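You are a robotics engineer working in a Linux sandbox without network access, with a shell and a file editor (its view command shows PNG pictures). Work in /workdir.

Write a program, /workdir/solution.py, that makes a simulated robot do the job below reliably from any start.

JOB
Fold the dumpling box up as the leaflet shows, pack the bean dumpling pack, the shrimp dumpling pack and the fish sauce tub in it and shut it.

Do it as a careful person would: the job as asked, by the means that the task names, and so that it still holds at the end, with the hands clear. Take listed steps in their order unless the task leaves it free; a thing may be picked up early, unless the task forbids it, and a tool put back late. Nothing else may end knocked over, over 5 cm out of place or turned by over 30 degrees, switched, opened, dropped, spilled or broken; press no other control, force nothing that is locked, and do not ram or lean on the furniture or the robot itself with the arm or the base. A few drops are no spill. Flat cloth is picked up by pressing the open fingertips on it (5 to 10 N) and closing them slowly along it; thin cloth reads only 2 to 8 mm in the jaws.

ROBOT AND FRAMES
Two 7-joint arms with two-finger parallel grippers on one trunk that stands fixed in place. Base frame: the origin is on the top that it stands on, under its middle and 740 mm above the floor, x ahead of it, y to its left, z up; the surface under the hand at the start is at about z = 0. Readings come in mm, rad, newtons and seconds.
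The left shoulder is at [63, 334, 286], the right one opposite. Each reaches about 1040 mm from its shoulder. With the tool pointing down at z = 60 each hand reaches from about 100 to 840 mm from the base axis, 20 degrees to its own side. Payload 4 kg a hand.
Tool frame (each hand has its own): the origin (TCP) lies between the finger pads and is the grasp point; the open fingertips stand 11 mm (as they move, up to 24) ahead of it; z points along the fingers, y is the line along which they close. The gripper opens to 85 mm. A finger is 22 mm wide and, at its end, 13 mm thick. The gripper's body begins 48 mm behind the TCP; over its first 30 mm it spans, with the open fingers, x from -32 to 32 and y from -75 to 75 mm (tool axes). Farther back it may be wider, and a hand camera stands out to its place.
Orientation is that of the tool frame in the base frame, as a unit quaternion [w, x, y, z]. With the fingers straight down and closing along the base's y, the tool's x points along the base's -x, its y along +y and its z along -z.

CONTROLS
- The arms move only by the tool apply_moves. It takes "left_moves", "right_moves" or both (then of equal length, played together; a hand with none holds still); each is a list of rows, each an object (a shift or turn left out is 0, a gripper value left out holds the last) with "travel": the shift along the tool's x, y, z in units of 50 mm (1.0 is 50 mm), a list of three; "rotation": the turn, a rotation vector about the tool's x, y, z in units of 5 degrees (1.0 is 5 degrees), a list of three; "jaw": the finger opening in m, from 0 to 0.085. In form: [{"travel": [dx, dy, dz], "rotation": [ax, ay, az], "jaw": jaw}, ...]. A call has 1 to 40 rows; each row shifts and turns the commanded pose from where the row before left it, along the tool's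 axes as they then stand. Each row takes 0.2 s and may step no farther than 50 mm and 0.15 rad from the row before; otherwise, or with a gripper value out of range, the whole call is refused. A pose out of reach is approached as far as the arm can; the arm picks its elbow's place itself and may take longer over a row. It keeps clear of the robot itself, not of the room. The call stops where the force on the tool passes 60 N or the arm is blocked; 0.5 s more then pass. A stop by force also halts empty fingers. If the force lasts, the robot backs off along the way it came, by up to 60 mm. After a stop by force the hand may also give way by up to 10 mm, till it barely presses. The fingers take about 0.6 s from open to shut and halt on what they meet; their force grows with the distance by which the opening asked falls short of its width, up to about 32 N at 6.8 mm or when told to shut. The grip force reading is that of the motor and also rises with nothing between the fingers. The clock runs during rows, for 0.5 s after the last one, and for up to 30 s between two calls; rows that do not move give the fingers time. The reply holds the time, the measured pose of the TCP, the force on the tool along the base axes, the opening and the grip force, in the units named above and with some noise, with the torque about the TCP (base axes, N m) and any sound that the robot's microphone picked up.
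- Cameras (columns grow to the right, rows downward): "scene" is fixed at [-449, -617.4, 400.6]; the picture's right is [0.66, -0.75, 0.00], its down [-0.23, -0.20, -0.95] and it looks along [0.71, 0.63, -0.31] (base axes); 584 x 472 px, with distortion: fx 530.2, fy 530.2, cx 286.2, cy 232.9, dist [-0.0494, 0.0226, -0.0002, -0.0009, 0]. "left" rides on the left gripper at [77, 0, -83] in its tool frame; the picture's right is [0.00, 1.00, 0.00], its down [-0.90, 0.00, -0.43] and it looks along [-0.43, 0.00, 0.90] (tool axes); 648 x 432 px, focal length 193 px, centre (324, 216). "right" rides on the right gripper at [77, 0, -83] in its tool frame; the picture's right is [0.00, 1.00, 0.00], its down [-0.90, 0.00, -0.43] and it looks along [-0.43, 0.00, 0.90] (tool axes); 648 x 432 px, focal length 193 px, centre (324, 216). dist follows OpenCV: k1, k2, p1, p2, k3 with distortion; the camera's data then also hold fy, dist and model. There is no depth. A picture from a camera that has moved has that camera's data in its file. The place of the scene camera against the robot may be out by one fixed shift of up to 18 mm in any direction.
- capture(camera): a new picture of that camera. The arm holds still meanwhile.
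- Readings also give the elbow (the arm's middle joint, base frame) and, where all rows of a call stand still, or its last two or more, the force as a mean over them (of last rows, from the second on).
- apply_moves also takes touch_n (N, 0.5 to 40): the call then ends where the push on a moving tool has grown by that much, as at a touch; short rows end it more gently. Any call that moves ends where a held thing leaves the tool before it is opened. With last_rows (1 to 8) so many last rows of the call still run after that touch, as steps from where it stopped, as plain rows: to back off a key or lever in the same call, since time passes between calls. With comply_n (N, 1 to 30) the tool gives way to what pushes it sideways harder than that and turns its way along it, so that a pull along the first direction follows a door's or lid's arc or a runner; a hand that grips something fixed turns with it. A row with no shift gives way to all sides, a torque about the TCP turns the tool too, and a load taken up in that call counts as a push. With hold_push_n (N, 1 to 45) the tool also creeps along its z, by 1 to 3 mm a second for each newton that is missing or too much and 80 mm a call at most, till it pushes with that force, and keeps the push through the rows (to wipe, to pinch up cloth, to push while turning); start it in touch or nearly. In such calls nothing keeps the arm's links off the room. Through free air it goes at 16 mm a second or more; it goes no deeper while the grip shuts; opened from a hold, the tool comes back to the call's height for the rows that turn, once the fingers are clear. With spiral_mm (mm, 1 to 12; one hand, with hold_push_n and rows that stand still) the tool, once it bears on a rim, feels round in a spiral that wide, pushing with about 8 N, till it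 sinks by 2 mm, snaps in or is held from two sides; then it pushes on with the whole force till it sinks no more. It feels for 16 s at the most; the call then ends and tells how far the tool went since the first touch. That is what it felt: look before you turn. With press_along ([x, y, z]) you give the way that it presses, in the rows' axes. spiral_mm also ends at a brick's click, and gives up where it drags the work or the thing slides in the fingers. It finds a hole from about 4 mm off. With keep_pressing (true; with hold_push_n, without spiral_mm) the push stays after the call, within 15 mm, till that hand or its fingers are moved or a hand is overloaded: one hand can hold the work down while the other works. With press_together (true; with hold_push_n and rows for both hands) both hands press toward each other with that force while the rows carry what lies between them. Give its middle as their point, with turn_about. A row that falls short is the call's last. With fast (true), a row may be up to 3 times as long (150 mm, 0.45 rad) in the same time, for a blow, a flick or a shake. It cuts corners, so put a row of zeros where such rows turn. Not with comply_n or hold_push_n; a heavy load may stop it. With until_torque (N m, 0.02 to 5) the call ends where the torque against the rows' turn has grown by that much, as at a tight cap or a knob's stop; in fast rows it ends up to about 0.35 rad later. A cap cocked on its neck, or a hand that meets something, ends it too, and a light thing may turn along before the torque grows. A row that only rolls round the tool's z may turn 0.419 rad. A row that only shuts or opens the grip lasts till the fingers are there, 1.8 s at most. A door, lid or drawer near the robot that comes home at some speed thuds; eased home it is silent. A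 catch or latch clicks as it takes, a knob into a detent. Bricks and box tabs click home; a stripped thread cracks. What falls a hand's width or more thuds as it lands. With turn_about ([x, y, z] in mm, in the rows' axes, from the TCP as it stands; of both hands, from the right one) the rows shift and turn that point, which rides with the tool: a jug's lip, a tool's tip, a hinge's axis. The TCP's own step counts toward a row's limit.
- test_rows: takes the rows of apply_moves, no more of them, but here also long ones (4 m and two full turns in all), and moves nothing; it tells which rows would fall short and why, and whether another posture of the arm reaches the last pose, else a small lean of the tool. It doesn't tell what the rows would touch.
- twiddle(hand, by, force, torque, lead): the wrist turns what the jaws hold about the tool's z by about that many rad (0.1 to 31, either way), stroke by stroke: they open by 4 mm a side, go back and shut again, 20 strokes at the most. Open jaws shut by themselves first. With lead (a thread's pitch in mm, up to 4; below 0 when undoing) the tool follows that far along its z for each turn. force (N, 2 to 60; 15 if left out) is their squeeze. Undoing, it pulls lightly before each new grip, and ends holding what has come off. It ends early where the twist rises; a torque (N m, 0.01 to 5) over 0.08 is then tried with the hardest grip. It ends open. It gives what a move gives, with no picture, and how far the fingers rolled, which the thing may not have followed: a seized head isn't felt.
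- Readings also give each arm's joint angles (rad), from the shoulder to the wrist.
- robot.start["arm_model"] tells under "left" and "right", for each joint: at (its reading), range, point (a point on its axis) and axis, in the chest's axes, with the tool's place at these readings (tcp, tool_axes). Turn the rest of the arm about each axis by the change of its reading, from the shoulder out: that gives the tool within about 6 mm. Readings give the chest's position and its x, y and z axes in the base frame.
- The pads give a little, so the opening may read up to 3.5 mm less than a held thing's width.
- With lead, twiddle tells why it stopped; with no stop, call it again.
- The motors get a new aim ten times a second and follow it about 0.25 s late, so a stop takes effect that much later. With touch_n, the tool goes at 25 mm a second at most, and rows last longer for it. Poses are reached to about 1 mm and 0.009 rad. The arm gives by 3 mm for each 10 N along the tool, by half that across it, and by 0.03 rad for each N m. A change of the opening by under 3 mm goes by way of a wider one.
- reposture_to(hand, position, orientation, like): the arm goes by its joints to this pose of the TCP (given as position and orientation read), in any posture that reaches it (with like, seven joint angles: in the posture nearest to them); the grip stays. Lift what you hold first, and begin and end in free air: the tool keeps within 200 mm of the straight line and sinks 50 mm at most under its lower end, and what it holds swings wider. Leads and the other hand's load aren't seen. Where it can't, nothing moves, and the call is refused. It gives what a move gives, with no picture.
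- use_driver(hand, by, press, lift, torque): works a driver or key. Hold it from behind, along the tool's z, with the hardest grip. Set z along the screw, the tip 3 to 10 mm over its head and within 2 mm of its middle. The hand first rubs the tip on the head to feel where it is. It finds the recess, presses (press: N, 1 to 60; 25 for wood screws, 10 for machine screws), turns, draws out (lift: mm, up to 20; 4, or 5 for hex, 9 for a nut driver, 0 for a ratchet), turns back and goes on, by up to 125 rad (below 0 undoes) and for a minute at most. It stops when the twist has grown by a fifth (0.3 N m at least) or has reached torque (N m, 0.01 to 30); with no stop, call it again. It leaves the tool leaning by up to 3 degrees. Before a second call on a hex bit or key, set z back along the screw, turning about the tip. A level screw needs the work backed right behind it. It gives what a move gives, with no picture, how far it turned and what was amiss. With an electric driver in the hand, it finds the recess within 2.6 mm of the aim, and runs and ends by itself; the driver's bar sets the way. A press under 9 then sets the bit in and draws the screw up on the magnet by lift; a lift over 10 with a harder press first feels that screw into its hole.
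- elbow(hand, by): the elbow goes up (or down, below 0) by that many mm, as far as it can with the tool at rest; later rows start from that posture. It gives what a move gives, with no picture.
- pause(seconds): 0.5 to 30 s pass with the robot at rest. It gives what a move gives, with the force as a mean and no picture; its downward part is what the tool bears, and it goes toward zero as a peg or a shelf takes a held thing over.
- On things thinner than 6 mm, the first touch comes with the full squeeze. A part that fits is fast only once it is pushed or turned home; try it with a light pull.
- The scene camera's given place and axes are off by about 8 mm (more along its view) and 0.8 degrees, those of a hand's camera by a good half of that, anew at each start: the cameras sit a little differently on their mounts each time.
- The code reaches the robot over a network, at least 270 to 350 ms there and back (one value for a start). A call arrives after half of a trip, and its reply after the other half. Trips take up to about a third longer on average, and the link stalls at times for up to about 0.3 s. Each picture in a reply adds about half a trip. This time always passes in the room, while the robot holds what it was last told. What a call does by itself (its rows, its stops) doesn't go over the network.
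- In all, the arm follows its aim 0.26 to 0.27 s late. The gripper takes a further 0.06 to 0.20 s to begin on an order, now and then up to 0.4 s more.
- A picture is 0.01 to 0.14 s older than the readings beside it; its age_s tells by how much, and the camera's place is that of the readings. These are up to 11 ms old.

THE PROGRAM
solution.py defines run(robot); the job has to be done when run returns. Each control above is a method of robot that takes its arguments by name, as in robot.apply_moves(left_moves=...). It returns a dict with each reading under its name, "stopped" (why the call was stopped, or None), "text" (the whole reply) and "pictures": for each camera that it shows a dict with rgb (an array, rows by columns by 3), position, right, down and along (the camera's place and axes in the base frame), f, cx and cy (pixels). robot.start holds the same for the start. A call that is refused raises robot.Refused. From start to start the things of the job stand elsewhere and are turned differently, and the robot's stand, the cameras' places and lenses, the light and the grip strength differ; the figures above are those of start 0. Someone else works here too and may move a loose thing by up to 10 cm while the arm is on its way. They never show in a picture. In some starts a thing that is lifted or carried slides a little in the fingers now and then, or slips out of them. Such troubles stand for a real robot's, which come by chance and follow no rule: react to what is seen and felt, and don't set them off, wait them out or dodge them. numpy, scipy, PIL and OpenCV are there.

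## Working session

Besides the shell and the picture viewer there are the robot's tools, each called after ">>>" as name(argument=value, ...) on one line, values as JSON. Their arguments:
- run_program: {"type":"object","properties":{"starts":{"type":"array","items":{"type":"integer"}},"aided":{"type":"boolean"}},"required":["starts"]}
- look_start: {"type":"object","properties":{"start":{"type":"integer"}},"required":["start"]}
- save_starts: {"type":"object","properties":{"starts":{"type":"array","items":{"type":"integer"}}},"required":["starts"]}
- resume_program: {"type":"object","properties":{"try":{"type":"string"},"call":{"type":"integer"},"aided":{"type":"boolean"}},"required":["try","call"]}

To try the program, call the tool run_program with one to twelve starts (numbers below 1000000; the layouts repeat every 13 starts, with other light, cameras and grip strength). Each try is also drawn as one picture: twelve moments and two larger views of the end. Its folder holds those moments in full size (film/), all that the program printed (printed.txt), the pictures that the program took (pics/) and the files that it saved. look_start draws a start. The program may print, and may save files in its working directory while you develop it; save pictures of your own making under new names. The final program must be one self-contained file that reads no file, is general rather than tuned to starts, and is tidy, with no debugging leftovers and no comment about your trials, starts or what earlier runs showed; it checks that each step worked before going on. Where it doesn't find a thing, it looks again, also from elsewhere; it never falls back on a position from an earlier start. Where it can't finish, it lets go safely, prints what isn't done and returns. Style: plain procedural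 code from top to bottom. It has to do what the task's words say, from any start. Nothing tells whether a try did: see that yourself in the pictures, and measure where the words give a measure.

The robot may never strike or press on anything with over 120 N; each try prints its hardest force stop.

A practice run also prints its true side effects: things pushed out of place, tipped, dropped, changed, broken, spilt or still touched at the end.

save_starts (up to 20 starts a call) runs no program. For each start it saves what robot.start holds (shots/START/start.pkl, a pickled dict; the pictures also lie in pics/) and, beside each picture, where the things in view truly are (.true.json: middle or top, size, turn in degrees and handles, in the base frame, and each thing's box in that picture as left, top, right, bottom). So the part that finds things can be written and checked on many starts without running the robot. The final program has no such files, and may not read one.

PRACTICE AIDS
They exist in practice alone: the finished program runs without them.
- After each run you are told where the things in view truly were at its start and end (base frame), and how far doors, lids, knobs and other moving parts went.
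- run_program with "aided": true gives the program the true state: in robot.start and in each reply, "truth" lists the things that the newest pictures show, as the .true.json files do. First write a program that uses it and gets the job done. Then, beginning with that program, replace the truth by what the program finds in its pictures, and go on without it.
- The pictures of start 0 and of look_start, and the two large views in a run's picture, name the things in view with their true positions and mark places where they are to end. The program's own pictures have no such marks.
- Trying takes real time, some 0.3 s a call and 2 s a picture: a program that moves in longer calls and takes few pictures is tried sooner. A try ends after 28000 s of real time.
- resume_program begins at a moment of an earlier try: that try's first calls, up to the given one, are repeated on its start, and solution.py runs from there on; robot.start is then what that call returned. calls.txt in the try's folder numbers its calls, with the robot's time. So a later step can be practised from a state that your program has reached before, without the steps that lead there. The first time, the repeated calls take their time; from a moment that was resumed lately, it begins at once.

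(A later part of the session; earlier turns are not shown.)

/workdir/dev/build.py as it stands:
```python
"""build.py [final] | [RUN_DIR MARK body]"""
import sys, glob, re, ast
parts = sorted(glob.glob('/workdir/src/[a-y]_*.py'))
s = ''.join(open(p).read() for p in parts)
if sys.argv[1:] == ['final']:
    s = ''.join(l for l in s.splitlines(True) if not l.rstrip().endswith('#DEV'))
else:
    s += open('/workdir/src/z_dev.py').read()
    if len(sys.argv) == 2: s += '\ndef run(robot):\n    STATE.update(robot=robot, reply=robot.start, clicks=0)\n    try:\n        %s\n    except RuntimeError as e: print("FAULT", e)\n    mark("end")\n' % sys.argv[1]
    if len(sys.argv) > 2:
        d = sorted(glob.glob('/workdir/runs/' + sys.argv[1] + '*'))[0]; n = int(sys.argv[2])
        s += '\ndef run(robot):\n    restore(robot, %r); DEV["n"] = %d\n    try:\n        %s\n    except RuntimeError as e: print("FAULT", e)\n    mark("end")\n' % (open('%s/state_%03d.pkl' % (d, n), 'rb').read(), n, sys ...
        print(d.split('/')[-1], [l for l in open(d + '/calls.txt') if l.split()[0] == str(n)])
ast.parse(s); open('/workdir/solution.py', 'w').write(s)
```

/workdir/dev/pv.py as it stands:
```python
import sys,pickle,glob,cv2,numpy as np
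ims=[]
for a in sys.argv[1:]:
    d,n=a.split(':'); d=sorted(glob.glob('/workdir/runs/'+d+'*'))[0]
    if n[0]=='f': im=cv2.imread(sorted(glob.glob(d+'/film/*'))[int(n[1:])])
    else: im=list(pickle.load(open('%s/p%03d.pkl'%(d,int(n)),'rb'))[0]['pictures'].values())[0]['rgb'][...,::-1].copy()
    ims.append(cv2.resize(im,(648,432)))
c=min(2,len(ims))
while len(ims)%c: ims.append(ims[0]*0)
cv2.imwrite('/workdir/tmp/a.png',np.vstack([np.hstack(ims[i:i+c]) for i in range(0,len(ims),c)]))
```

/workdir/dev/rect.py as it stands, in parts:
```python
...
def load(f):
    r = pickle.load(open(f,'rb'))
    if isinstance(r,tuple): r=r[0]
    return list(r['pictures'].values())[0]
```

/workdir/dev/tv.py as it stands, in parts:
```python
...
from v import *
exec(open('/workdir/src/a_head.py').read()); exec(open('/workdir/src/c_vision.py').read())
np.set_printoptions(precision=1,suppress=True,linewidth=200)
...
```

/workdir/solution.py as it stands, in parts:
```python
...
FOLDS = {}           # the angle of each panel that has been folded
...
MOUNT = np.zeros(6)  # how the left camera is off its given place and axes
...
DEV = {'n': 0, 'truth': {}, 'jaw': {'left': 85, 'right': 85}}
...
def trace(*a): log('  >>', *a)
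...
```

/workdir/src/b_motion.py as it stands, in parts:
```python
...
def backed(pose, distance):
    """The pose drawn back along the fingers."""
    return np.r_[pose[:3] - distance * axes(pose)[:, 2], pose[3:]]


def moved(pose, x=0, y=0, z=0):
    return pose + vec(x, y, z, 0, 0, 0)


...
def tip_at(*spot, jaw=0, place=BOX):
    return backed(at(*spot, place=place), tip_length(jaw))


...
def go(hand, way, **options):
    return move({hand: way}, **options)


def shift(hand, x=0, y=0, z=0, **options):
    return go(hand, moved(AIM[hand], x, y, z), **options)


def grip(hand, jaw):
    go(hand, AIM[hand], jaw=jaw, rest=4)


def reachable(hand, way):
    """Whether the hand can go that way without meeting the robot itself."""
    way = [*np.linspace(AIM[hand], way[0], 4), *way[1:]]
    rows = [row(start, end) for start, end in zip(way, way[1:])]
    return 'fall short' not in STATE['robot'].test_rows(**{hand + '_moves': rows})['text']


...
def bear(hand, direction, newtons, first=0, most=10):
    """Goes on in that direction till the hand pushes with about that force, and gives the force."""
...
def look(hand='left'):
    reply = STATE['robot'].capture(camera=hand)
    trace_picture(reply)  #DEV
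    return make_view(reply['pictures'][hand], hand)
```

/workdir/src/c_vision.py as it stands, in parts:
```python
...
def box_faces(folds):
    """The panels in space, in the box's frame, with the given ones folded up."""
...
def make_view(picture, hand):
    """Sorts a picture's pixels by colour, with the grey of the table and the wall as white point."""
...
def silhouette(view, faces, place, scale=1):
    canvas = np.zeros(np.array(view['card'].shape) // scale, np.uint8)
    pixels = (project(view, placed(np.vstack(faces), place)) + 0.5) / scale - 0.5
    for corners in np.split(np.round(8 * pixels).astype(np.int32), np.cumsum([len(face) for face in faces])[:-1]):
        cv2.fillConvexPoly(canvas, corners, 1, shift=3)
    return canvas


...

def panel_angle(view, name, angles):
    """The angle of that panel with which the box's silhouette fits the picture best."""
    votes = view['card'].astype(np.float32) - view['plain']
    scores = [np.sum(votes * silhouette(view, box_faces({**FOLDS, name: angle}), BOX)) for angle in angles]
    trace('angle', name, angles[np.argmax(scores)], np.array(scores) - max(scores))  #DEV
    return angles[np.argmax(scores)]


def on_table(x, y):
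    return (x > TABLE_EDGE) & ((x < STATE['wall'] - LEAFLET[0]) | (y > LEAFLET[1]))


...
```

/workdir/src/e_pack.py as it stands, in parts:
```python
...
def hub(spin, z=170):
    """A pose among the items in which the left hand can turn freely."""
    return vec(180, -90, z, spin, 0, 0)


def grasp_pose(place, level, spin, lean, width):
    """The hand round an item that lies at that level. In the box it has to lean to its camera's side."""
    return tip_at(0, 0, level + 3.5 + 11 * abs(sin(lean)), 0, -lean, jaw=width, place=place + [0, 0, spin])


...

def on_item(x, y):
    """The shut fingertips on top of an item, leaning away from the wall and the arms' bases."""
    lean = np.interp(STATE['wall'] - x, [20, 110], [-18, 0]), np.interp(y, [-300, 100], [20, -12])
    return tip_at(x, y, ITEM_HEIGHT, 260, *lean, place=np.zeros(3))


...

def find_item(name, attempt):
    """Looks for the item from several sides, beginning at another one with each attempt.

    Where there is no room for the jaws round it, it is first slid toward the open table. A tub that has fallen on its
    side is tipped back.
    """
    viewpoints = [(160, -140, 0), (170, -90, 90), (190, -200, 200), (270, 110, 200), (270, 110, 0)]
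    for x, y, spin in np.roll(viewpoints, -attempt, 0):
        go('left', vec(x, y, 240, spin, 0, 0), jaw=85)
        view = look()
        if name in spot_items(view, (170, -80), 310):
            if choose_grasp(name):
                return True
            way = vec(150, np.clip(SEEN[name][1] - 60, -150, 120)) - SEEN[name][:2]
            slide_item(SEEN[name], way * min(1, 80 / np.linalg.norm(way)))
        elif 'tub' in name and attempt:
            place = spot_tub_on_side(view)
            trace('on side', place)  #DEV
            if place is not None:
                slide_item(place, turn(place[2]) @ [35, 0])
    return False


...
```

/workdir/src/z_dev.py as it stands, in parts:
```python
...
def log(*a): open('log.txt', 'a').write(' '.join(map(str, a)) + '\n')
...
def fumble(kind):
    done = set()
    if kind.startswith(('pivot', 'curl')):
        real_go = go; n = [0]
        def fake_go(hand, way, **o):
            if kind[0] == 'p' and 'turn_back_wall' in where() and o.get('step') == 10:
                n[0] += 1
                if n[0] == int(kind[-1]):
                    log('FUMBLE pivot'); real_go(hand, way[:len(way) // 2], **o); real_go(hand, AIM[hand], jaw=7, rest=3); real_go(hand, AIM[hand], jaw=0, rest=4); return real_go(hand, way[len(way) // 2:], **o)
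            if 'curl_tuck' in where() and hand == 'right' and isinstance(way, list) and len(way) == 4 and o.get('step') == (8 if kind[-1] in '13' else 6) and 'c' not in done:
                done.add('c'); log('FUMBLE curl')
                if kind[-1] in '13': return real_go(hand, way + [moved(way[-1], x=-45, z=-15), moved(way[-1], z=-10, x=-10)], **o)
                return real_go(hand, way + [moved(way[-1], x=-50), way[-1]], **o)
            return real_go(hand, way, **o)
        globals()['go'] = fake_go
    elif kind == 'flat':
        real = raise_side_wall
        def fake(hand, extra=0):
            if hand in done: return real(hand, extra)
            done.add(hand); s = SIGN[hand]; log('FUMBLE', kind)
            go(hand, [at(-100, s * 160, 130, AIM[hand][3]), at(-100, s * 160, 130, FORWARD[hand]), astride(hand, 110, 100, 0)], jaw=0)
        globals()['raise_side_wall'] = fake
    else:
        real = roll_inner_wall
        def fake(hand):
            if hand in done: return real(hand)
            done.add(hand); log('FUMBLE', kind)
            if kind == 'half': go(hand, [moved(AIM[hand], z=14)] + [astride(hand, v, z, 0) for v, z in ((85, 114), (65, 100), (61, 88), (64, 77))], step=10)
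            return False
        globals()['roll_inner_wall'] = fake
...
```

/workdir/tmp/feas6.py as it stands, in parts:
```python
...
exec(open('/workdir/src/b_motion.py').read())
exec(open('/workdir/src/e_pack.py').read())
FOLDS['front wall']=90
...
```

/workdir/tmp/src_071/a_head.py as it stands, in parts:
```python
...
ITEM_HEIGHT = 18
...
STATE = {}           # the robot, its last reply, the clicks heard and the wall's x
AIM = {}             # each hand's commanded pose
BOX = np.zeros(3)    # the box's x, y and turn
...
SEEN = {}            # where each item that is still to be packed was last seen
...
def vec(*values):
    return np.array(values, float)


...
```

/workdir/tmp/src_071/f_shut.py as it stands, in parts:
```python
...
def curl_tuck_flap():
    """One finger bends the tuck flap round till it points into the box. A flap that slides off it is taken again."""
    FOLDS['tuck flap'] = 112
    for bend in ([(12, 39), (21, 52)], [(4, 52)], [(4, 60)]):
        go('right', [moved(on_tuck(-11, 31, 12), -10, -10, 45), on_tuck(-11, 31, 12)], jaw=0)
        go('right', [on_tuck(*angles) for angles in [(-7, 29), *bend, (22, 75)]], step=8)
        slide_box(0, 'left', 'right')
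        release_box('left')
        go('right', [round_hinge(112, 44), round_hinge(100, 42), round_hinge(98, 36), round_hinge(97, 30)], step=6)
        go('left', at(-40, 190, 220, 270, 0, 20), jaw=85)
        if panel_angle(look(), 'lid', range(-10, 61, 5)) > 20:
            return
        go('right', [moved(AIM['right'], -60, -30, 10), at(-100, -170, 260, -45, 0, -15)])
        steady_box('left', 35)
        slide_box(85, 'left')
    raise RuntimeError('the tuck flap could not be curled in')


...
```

>>> run_program(starts=[1044], aided=true)

```text
start 1044: the program ran to its end; ended at 71 s after 133 calls; force stops 0; side effects: none; picture: runs/079_start1044/film.png
truly, at the start (base frame, mm): dumpling box middle [51.0, 159.0, 1.0], turned -54.0 degrees; bean dumpling pack middle [43.0, -212.0, 9.0], turned 77.0 degrees; dumpling box inside top [54.0, 162.0, 2.0], turned -54.0 degrees; shrimp dumpling pack middle [182.0, -133.0, 9.0], turned -177.0 degrees; fish sauce tub middle [148.0, -301.0, 9.0], turned 4.0 degrees; leaflet middle [362.0, -221.0, 133.0], turned -85.0 degrees; dumpling box right lid wing middle [253.0, 178.0, 1.0], turned to 0.0 degrees (shut 90.0, open 0.0); dumpling box right back ear middle [183.0, 123.0, 1.0], turned to 0.0 degrees (shut 90.0, open 0.0); dumpling box right inner wall middle [163.0, 4.0, 1.0], turned to 0.0 degrees (shut 90.0, open 0.0); dumpling box right wall top middle [142.0, 33.0, 1.0], turned to 0.0 degrees (shut 90.0, open 0.0); dumpling box right outer wall middle [121.0, 62.0, 1.0], turned to -0.0 degrees (shut 90.0, open 0.0); dumpling box lid middle [192.0, 261.0, 1.0], turned to -0.0 degrees (shut 90.0, open 0.0)
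truly, at the end (base frame, mm): dumpling box middle [51.0, 159.0, 1.0], turned -54.0 degrees; bean dumpling pack middle [43.0, -212.0, 9.0], turned 77.0 degrees; dumpling box inside top [54.0, 162.0, 2.0], turned -54.0 degrees; shrimp dumpling pack middle [182.0, -133.0, 9.0], turned -177.0 degrees; fish sauce tub middle [148.0, -301.0, 9.0], turned 4.0 degrees; leaflet middle [362.0, -221.0, 133.0], turned -85.0 degrees; dumpling box right inner wall middle [163.0, 4.0, 1.0], turned to 0.0 degrees (shut 90.0, open 0.0); dumpling box right wall top middle [142.0, 33.0, 1.0], turned to 0.0 degrees (shut 90.0, open 0.0); dumpling box right front ear middle [44.0, 22.0, 1.0], turned to -0.0 degrees (shut 90.0, open 0.0); dumpling box right outer wall middle [121.0, 62.0, 1.0], turned to -0.0 degrees (shut 90.0, open 0.0); cross slat middle [169.0, -585.0, 15.0], turned 0.0 degrees; dumpling box right back ear middle [183.0, 123.0, 1.0], turned to 0.0 degrees (shut 90.0, open 0.0); cross slat middle [169.0, -641.0, 15.0], turned 0.0 degrees; cross slat middle [169.0, -697.0, 15.0], turned 0.0 degrees; dumpling box front wall middle [-20.0, 108.0, 1.0], turned to 0.0 degrees (shut 90.0, open 0.0); dumpling box right lid wing middle [253.0, 178.0, 1.0], turned to 0.0 degrees (shut 90.0, open 0.0)
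truly, parts that move: dumpling box right lid wing turns from 90 (shut) to 0 (open) degrees: 0 at the start, 0 to 0 on the way, 0 at the end; dumpling box right back ear turns from 90 (shut) to 0 (open) degrees: 0 at the start, 0 to 0 on the way, 0 at the end; dumpling box right inner wall turns from 90 (shut) to 0 (open) degrees: 0 at the start, 0 to 0 on the way, 0 at the end; dumpling box right wall top turns from 90 (shut) to 0 (open) degrees: 0 at the start, 0 to 0 on the way, 0 at the end; dumpling box right outer wall turns from 90 (shut) to 0 (open) degrees: -0 at the start, -0 to -0 on the way, -0 at the end; dumpling box lid turns from 90 (shut) to 0 (open) degrees: -0 at the start, -0 to -0 on the way, -0 at the end; dumpling box back wall turns from 90 (shut) to 0 (open) degrees: -0 at the start, -0 to -0 on the way, -0 at the end; dumpling box right front ear turns from 90 (shut) to 0 (open) degrees: -0 at the start, -0 to -0 on the way, -0 at the end
0 260 60 -330 78 -60:!! -40:!! -10:!! 20:!! 50:!! 80:SS 110:SS 140:SS
0 260 60 -330 95 -60:!! -40:!! -10:!! 20:SS 50:SS 80:SS 110:SS 140:SS
0 260 -5 0 85 -110:!! -80:!! -50:SS -10:!! 30:SS
20 260 60 -330 78 -60:!! -40:!! -10:!! 20:SS 50:SS 80:SS 110:!! 140:!!
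20 260 60 -330 95 -60:!! -40:!! -10:SS 20:SS 50:SS 80:SS 110:SS 140:!!
20 260 -5 0 85 -110:!! -80:SS -50:SS -10:SS 30:SS
20 200 60 -330 78 -60:!! -40:!! -10:!! 20:SS 50:SS 80:SS 110:!! 140:!!
20 200 60 -330 95 -60:!! -40:!! -10:SS 20:SS 50:SS 80:SS 110:SS 140:!!
20 200 -5 0 85 -110:S! -80:SS -50:SS -10:SS 30:SS
```

```bash
cd /workdir && python3 - <<'E'
s=open('src/e_pack.py').read()
a=s.index("def on_item"); b=s.index("def find_item")
s=s[:a]+'''def on_item(x, y, forward):
    """The shut fingertips on top of an item, leaning away from the wall, the arms' bases and, by so much, the trunk."""
    lean_x = np.interp(x, [110, 200, STATE['wall'] - 110, STATE['wall'] - 20], [forward, 0, 0, -18])
    return tip_at(x, y, ITEM_HEIGHT, 260, lean_x, np.interp(y, [-300, 100], [20, -12]), place=np.zeros(3))


def slide_item(place, way):
    """Draws the top of an item along that way with the fingertips."""
    grip('left', 0)
    for forward in (0, 20):
        start, end = on_item(*place[:2], forward), on_item(*place[:2] + way, forward)
        approach = [backed(moved(start, z=40), 130), moved(start, z=40)]
        if reachable('left', [*approach, start, end]):
            go('left', approach)
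            go('left', start, step=6, touch_n=3)
            bear('left', (0, 0, -1), 4, 1, 8)
            go('left', moved(end, z=AIM['left'][2] - start[2]), step=10, touch_n=20)
            go('left', backed(AIM['left'], 170))
            return


'''+s[b:]
open('src/e_pack.py','w').write(s)
s=open('src/z_dev.py').read()
s=s.replace("    elif kind == 'flat':","""    elif kind == 'side':
        real_pack = pack_item
        def fake_pack(N):
            if 'tub' in N:
                go('left', vec(STATE['wall'] - 130, BOX[1] - 175, 230, 320, 0, 0)); find_item(N, 0); p = SEEN[N] * [1, 1, 0]; log('FUMBLE side')
                g = grasp_pose(p, 0, 0, 33, 44); e = vec(195, -140, 36, *grasp_pose(p, 0, 180, -54, 44)[3:])
                go('left', [hub(0), backed(g, 100), backed(g, 30)], jaw=85); go('left', g, step=5, touch_n=4); grip('left', 36); shift('left', z=80)
                go('left', [hub(0), hub(180), moved(e, z=40)]); go('left', moved(e, z=-10), step=5, touch_n=2); grip('left', 60); go('left', backed(AIM['left'], 40)); shift('left', z=50); go('left', hub(180, 240))
            real_pack(N)
        globals()['pack_item'] = fake_pack
    elif kind == 'flat':""")
open('src/z_dev.py','w').write(s)
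E
for r in 1041 1044 1027; do echo == $r; n=$(grep "MARK.*curl_tuck" runs/072_start$r/log.txt | cut -d' ' -f2); dev/sl.sh 072_start$r $((n+1)) $((n+24)) 150 | grep -v "^WRIST" | sed -E 's/B\[[^]]*\] y-?[0-9]+ t[0-9]+//; s/e\[[^]]*\]//g; s/fake_go//'; done
```

```text
== 1041
#362  bw=84 llw=102 l=-1 rlw=101 tf=30  | r [77.9 -30.1 236]  F[0.4 0.4 -0.1] g0.0 
FUMBLE curl
#363  llw=102 l=27 rlw=101 tf=81  | r [-42.8 -30.9 179.8]  F[-0.8 0.6 1.2] g0.0 
#364 slide_box llw=102 l=20 rlw=101 tf=87  | l [30.1 62.4 70.9]  F[-4.7 1.4 2.8] g2.1 | r [44.2 -30 179.5] e[2.3 0.1
#365  llw=102 l=20 rlw=101 tf=86  | l [-54.9 62.6 71]  F[-0.1 0.1 -0.1] g30.1 
#366  llw=102 l=20 rlw=101 tf=86  | l [-55.4 112 145.1]  F[-0.3 0.1 0.1] g30.1 
#367  llw=102 l=34 rlw=101 tf=111  | r [-48.2 -30 142.8]  F[-0.7 0.5 0.7] g0.0 
#368  bw=88 llw=102 l=34 rlw=101 tf=111  | l [-38.5 191.1 222.3]  F[-0.1 0.3 0.8] g85.2 
#369 PIC curl_tuck_flap
 >> angle lid 35 [-3078 -2716 -2402 -2072 -1662 -1098 -543 -231 -96 0 -72 -168 -263 -346 -429]
MARK 369 shut_lid
#370  bw=88 llw=102 l=36 rlw=101 tf=111  | l [14.1 31.4 159.3]  F[1.5 0.1 -0.4] g0.0 
#371 t1136 shut_lid llw=102 l=58 rlw=101 tf=113  | l [-9.9 32.8 142.4]  F[0.3 -0.1 -0] g0.0 | r [-61.4 -29 108.8] e
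#372  llw=102 l=67 rlw=101 tf=113  | l [-19.4 32.3 129.8]  F[3.5 -0.7 2.8] g0.0 
#373  bw=88 llw=102 l=69 rlw=101 tf=104  | r [-119.1 -59.1 119.7]  F[0.8 -0.6 0.6] g0.0 
#374  bw=88 llw=102 l=92 rlw=101 tf=87  | l [-31.3 31.8 95.8]  F[0.5 -0.3 0.6] g0.0 
#375  bw=88 llw=102 l=92 tf=87  | l [-28.5 33.1 112.4]  F[-0.2 0.3 0] g0.0 
#376  llw=102 l=92 rlw=101 tf=87  | l [-48.7 56.6 176.6]  F[0.5 -0.5 0.6] g0.0 
#377  bw=88 llw=102 l=92 tf=87  | r [-149.8 -188.6 240.7]  F[-0.4 0.5 0] g0.0 
#378  bw=88 llw=102 l=92 tf=87  | l [-80.2 59.4 239.5]  F[-0.1 0.2 0.4] g85.3 
#379 PIC shut_lid/look_at_box/find_box
 >> box [442.4 351.6 1.8]
 >> angle lid 90 [-1340 -1244 -1275 -1315 -1304 -1218 -1104 -938 -734 -509 -269 -68 0]
== 1044
#338  bw=84 llw=102 rlw=98 tf=27  | r [78.8 -29.3 236.5]  F[0.1 0.4 -0.4] g0.1 
#339  bw=84 llw=102 l=34 rlw=98 tf=61  | r [-32.9 -29.5 191.2]  F[-0.5 -0.2 1.6] g0.1 
#340 slide_box llw=102 l=30 rlw=98 tf=55  | l [31.2 60.6 69.7]  F[-2.8 1.1 0] g2.2 | r [51.9 -29.2 190.8] e[-0 1.3 
#341  llw=108 l=30 rlw=98 tf=53  | l [-52.7 61.1 70.1]  F[-0.5 0.2 -0.2] g30.0 
#342  llw=102 l=31 rlw=98 tf=53  | l [-52.1 112.5 144.5]  F[0.6 -0.8 -0.1] g30.0 
FUMBLE curl
#343  llw=102 l=23 rlw=98 tf=113  | r [-48 -29.4 143.1]  F[-1.9 -0.5 1.4] g0.1 
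#344  llw=102 l=23 rlw=98 tf=113  | l [-40.4 190.3 221.5]  F[-0.2 0.4 0.7] g85.3 
#345 PIC curl_tuck_flap
 >> angle lid 25 [-3258 -2983 -2620 -2185 -1576 -941 -314 0 -166 -315 -446 -549 -653 -746 -818]
MARK 345 shut_lid
#346  llw=102 l=32 rlw=98 tf=113  | l [17.8 33 161.6]  F[0.7 0.1 -0.1] g0.0 
#347 t1052 shut_lid llw=102 l=55 rlw=98 tf=113  | l [-9.2 32.2 144.9]  F[0 -0.2 -0.1] g0.0 | r [-61.4 -29.5 109.6] e[
#348  llw=102 l=65 rlw=98 tf=113  | l [-19.9 33.1 130.9]  F[4.2 -1 3.4] g0.0 
#349  llw=102 l=66 rlw=98 tf=105  | r [-122.7 -58 119.9]  F[1.2 -0.4 -0.5] g0.1 
#350  llw=102 l=90 rlw=98 tf=90  | l [-31.4 34 96.8]  F[0.1 -0.2 0.6] g0.0 
#351  llw=102 l=90 tf=90  | l [-30 32.4 113.4]  F[0.1 -0.4 0.7] g0.0 
#352  llw=102 l=90 rlw=98 tf=90  | l [-48.5 57.8 177.3]  F[0.6 -0.2 0.5] g0.0 
#353  llw=102 l=90 tf=90  | r [-150 -188.7 239.9]  F[1 -0.3 0.1] g0.1 
#354  llw=102 l=90 tf=90  | l [-81.6 59.9 240.2]  F[-0.1 -0.1 0.1] g85.4 
#355 PIC shut_lid/look_at_box/find_box
 >> box [442.4 346.7 1.8]
 >> angle lid 90 [-1560 -1415 -1275 -1326 -1285 -1215 -1061 -885 -697 -454 -253 -31 0]
== 1027
#320  bw=84 llw=100 rlw=97 tf=27  | r [78.3 -30.1 235.3]  F[0.1 0.4 -0.3] g0.1 
#321  bw=84 llw=100 l=33 rlw=97 tf=62  | r [-33.8 -29.4 189.9]  F[0 -0.8 2.4] g0.1 
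#322 slide_box llw=102 l=27 rlw=97 tf=63  | l [32.2 60.6 69.5]  F[-4.9 -0.5 0.3] g1.9 | r [52.8 -29 190.6] e[0.9 1.
#323  llw=107 l=27 rlw=97 tf=62  | l [-52.8 61.2 69.5]  F[-0.2 0.1 -0.1] g30.0 
#324  llw=100 l=27 rlw=97 tf=62  | l [-52.4 114.7 144.9]  F[-0.9 -0.3 -0.1] g30.0 
FUMBLE curl
#325  llw=100 l=20 rlw=97 tf=54  | r [-47.4 -29.6 141.1]  F[0.1 -0.1 0.1] g0.1 
#326  llw=100 l=20 rlw=97 tf=54  | l [-39.8 190 220.6]  F[-0.1 0.1 0.7] g85.4 
#327 PIC curl_tuck_flap
 >> angle lid 20 [-2799 -2351 -1939 -1545 -1082 -520 0 -320 -463 -598 -724 -844 -971 -1109 -1178]
#328  llw=100 l=20 rlw=97 tf=54  | r [-97.5 -169.8 260.1]  F[0 -1 0.2] g0.1 
#329  llw=100 l=20 rlw=97 tf=54  | l [-55 105.8 135.4]  F[0.2 -0.2 -0.1] g40.3 
#330  llw=104 l=20 tf=54  | l [-53.5 61.4 71.9]  F[0.3 -0.1 -0.3] g40.3 
#331  llw=100 l=20 tf=54  | l [-53.7 61.3 71.9]  F[-0.2 -0.2 0.2] g2.1 
#332 slide_box llw=100 l=20 tf=54  | l [-137.9 63.3 72]  F[1 0.3 3.2] g2.1 
#333  llw=100 l=20 rlw=97 tf=54  | r [79.4 -30.2 236.2]  F[0.2 -0 -0.5] g0.1 
#334  fw=88 llw=103 l=28 rlw=97 tf=46  | r [-28 -29.2 196.9]  F[6.8 0.7 8.5] g0.1 
#335 slide_box llw=101 l=28 rlw=97 tf=49  | l [28.1 63.1 71.8]  F[-5.2 2.3 1.3] g2.6 | r [53 -29.6 197.2] e[1.1 0.9 
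#336  llw=103 l=29 rlw=97 tf=50  | l [-58.1 64.2 70.2]  F[-1.6 1.7 -3.5] g29.8 
#337  llw=100 l=26 rlw=97 tf=66  | l [-53.6 113.6 145.7]  F[-0.4 0.1 -1.2] g29.8 
#338  llw=100 l=50 rlw=97 tf=108  | r [-50.9 -29.2 143.8]  F[-3.9 -0.7 3.2] g0.1 
#339  llw=100 l=50 rlw=97 tf=109  | l [-40.3 193.7 220.7]  F[-0.2 0.4 0.5] g85.1 
#340 PIC curl_tuck_flap
 >> angle lid 50 [-3719 -3409 -3145 -2832 -2379 -1743 -1146 -659 -523 -387 -259 -125 0 -80 -170]
MARK 340 shut_lid
#341  llw=100 l=50 rlw=97 tf=111  | l [18 32.7 163.8]  F[0.2 -0.6 -0.5] g0.1 
#342 t968 shut_lid llw=100 l=72 rlw=97 tf=113  | l [-9.5 32.3 143.2]  F[-0.1 -0.2 0.3] g0.1 | r [-64.5 -28.8 107.8] 
#343  llw=100 l=72 rlw=97 tf=113  | l [-21.1 33.4 128.7]  F[-0.1 0.3 -0.1] g0.1 
```

```bash
cd /workdir && python3 - <<'E'
s=open('src/c_vision.py').read()
a=s.index("def panel_angle"); b=s.index("def on_table")
s=s[:a]+'''def best_folds(view, candidates):
    """Of these sets of panel angles, the one with which the box's silhouette fits the picture best."""
    votes = view['card'].astype(np.float32) - view['plain']
    scores = [np.sum(votes * silhouette(view, box_faces({**FOLDS, **folds}), BOX)) for folds in candidates]
    trace('angle', candidates[np.argmax(scores)], (np.array(scores) - max(scores))[:20])  #DEV
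    return candidates[np.argmax(scores)]


def panel_angle(view, name, angles):
    return best_folds(view, [{name: angle} for angle in angles])[name]


'''+s[b:]
open('src/c_vision.py','w').write(s)
E
python3 dev/build.py; cat > tmp/curl.py <<'E'
import pickle,glob,numpy as np,cv2,sys,re,time
exec(open('/workdir/solution.py').read().split('import pickle, inspect')[0]); trace=lambda *a:0
for f in sorted(glob.glob('/workdir/runs/0[789]*/p*.pkl')):
    r,F,B,M,w=pickle.load(open(f,'rb'))
    if not w.endswith('curl_tuck_flap'): continue
    T={t['name']:t for t in r['truth']}
    MOUNT[:]=M; BOX[:]=B; FOLDS.clear(); FOLDS.update(F); v=make_view(r['pictures']['left'],'left')
    votes = v['card'].astype(np.float32) - v['plain']; t=time.time()
    S=np.array([[np.sum(votes*silhouette(v,box_faces({**F,'lid':l,'tuck flap':k}),B)) for l in range(-10,61,5)] for k in range(20,121,10)])
    print(f[14:],T['dumpling box lid']['now'],T['dumpling box tuck flap']['now'],'lid',-10+5*np.argmax(S.max(0)),(S.max(1)-S.max()).astype(int),round(time.time()-t,1))
E
python3 tmp/curl.py; python3 dev/pv.py 072_start1027:327 072_start1044:345
```

```text
071_start1094/p315.pkl 47.6 113.4 lid 50 [-688 -807 -890 -950 -936 -792 -622 -401 -144  -21    0] 0.5
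072_start1027/p327.pkl 19.8 53.6 lid 20 [-673 -546 -330    0  -50 -212 -457 -661 -744 -757 -760] 0.4
072_start1027/p340.pkl 50.0 109.2 lid 50 [ -721  -875  -943 -1016  -954  -821  -642  -437  -185    -5     0] 0.5
072_start1041/p369.pkl 34.3 111.3 lid 35 [-437 -462 -544 -617 -622 -564 -459 -298 -101   -6    0] 0.5
072_start1044/p345.pkl 23.1 113.1 lid 25 [-470 -607 -627 -568 -470 -442 -370 -246 -131    0  -14] 0.4
```

View /workdir/tmp/a.png

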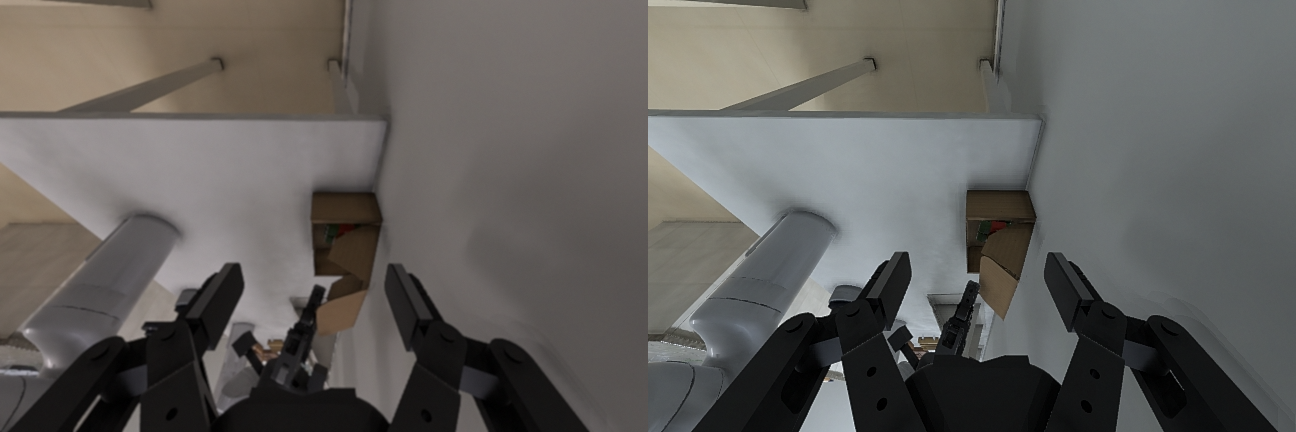

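```bash
cd /workdir && python3 - <<'E'
s=open('src/f_shut.py').read()
s=s.replace("""    FOLDS['tuck flap'] = 112
""","""    shapes = [{'lid': lid, 'tuck flap': tuck} for lid in range(-10, 61, 5) for tuck in range(20, 121, 10)]
""").replace("""if panel_angle(look(), 'lid', range(-10, 61, 5)) > 20:""","""if best_folds(look(), shapes)['tuck flap'] > 85:""")
open('src/f_shut.py','w').write(s)
E
python3 dev/mkdrop.py "{1041:['pivot1','side'],1044:['pivot2','curl2'],1047:['pivot3'],1033:['pivot4'],1021:[],1027:['pivot1','curl2']}"
```

```text
(no output)
```

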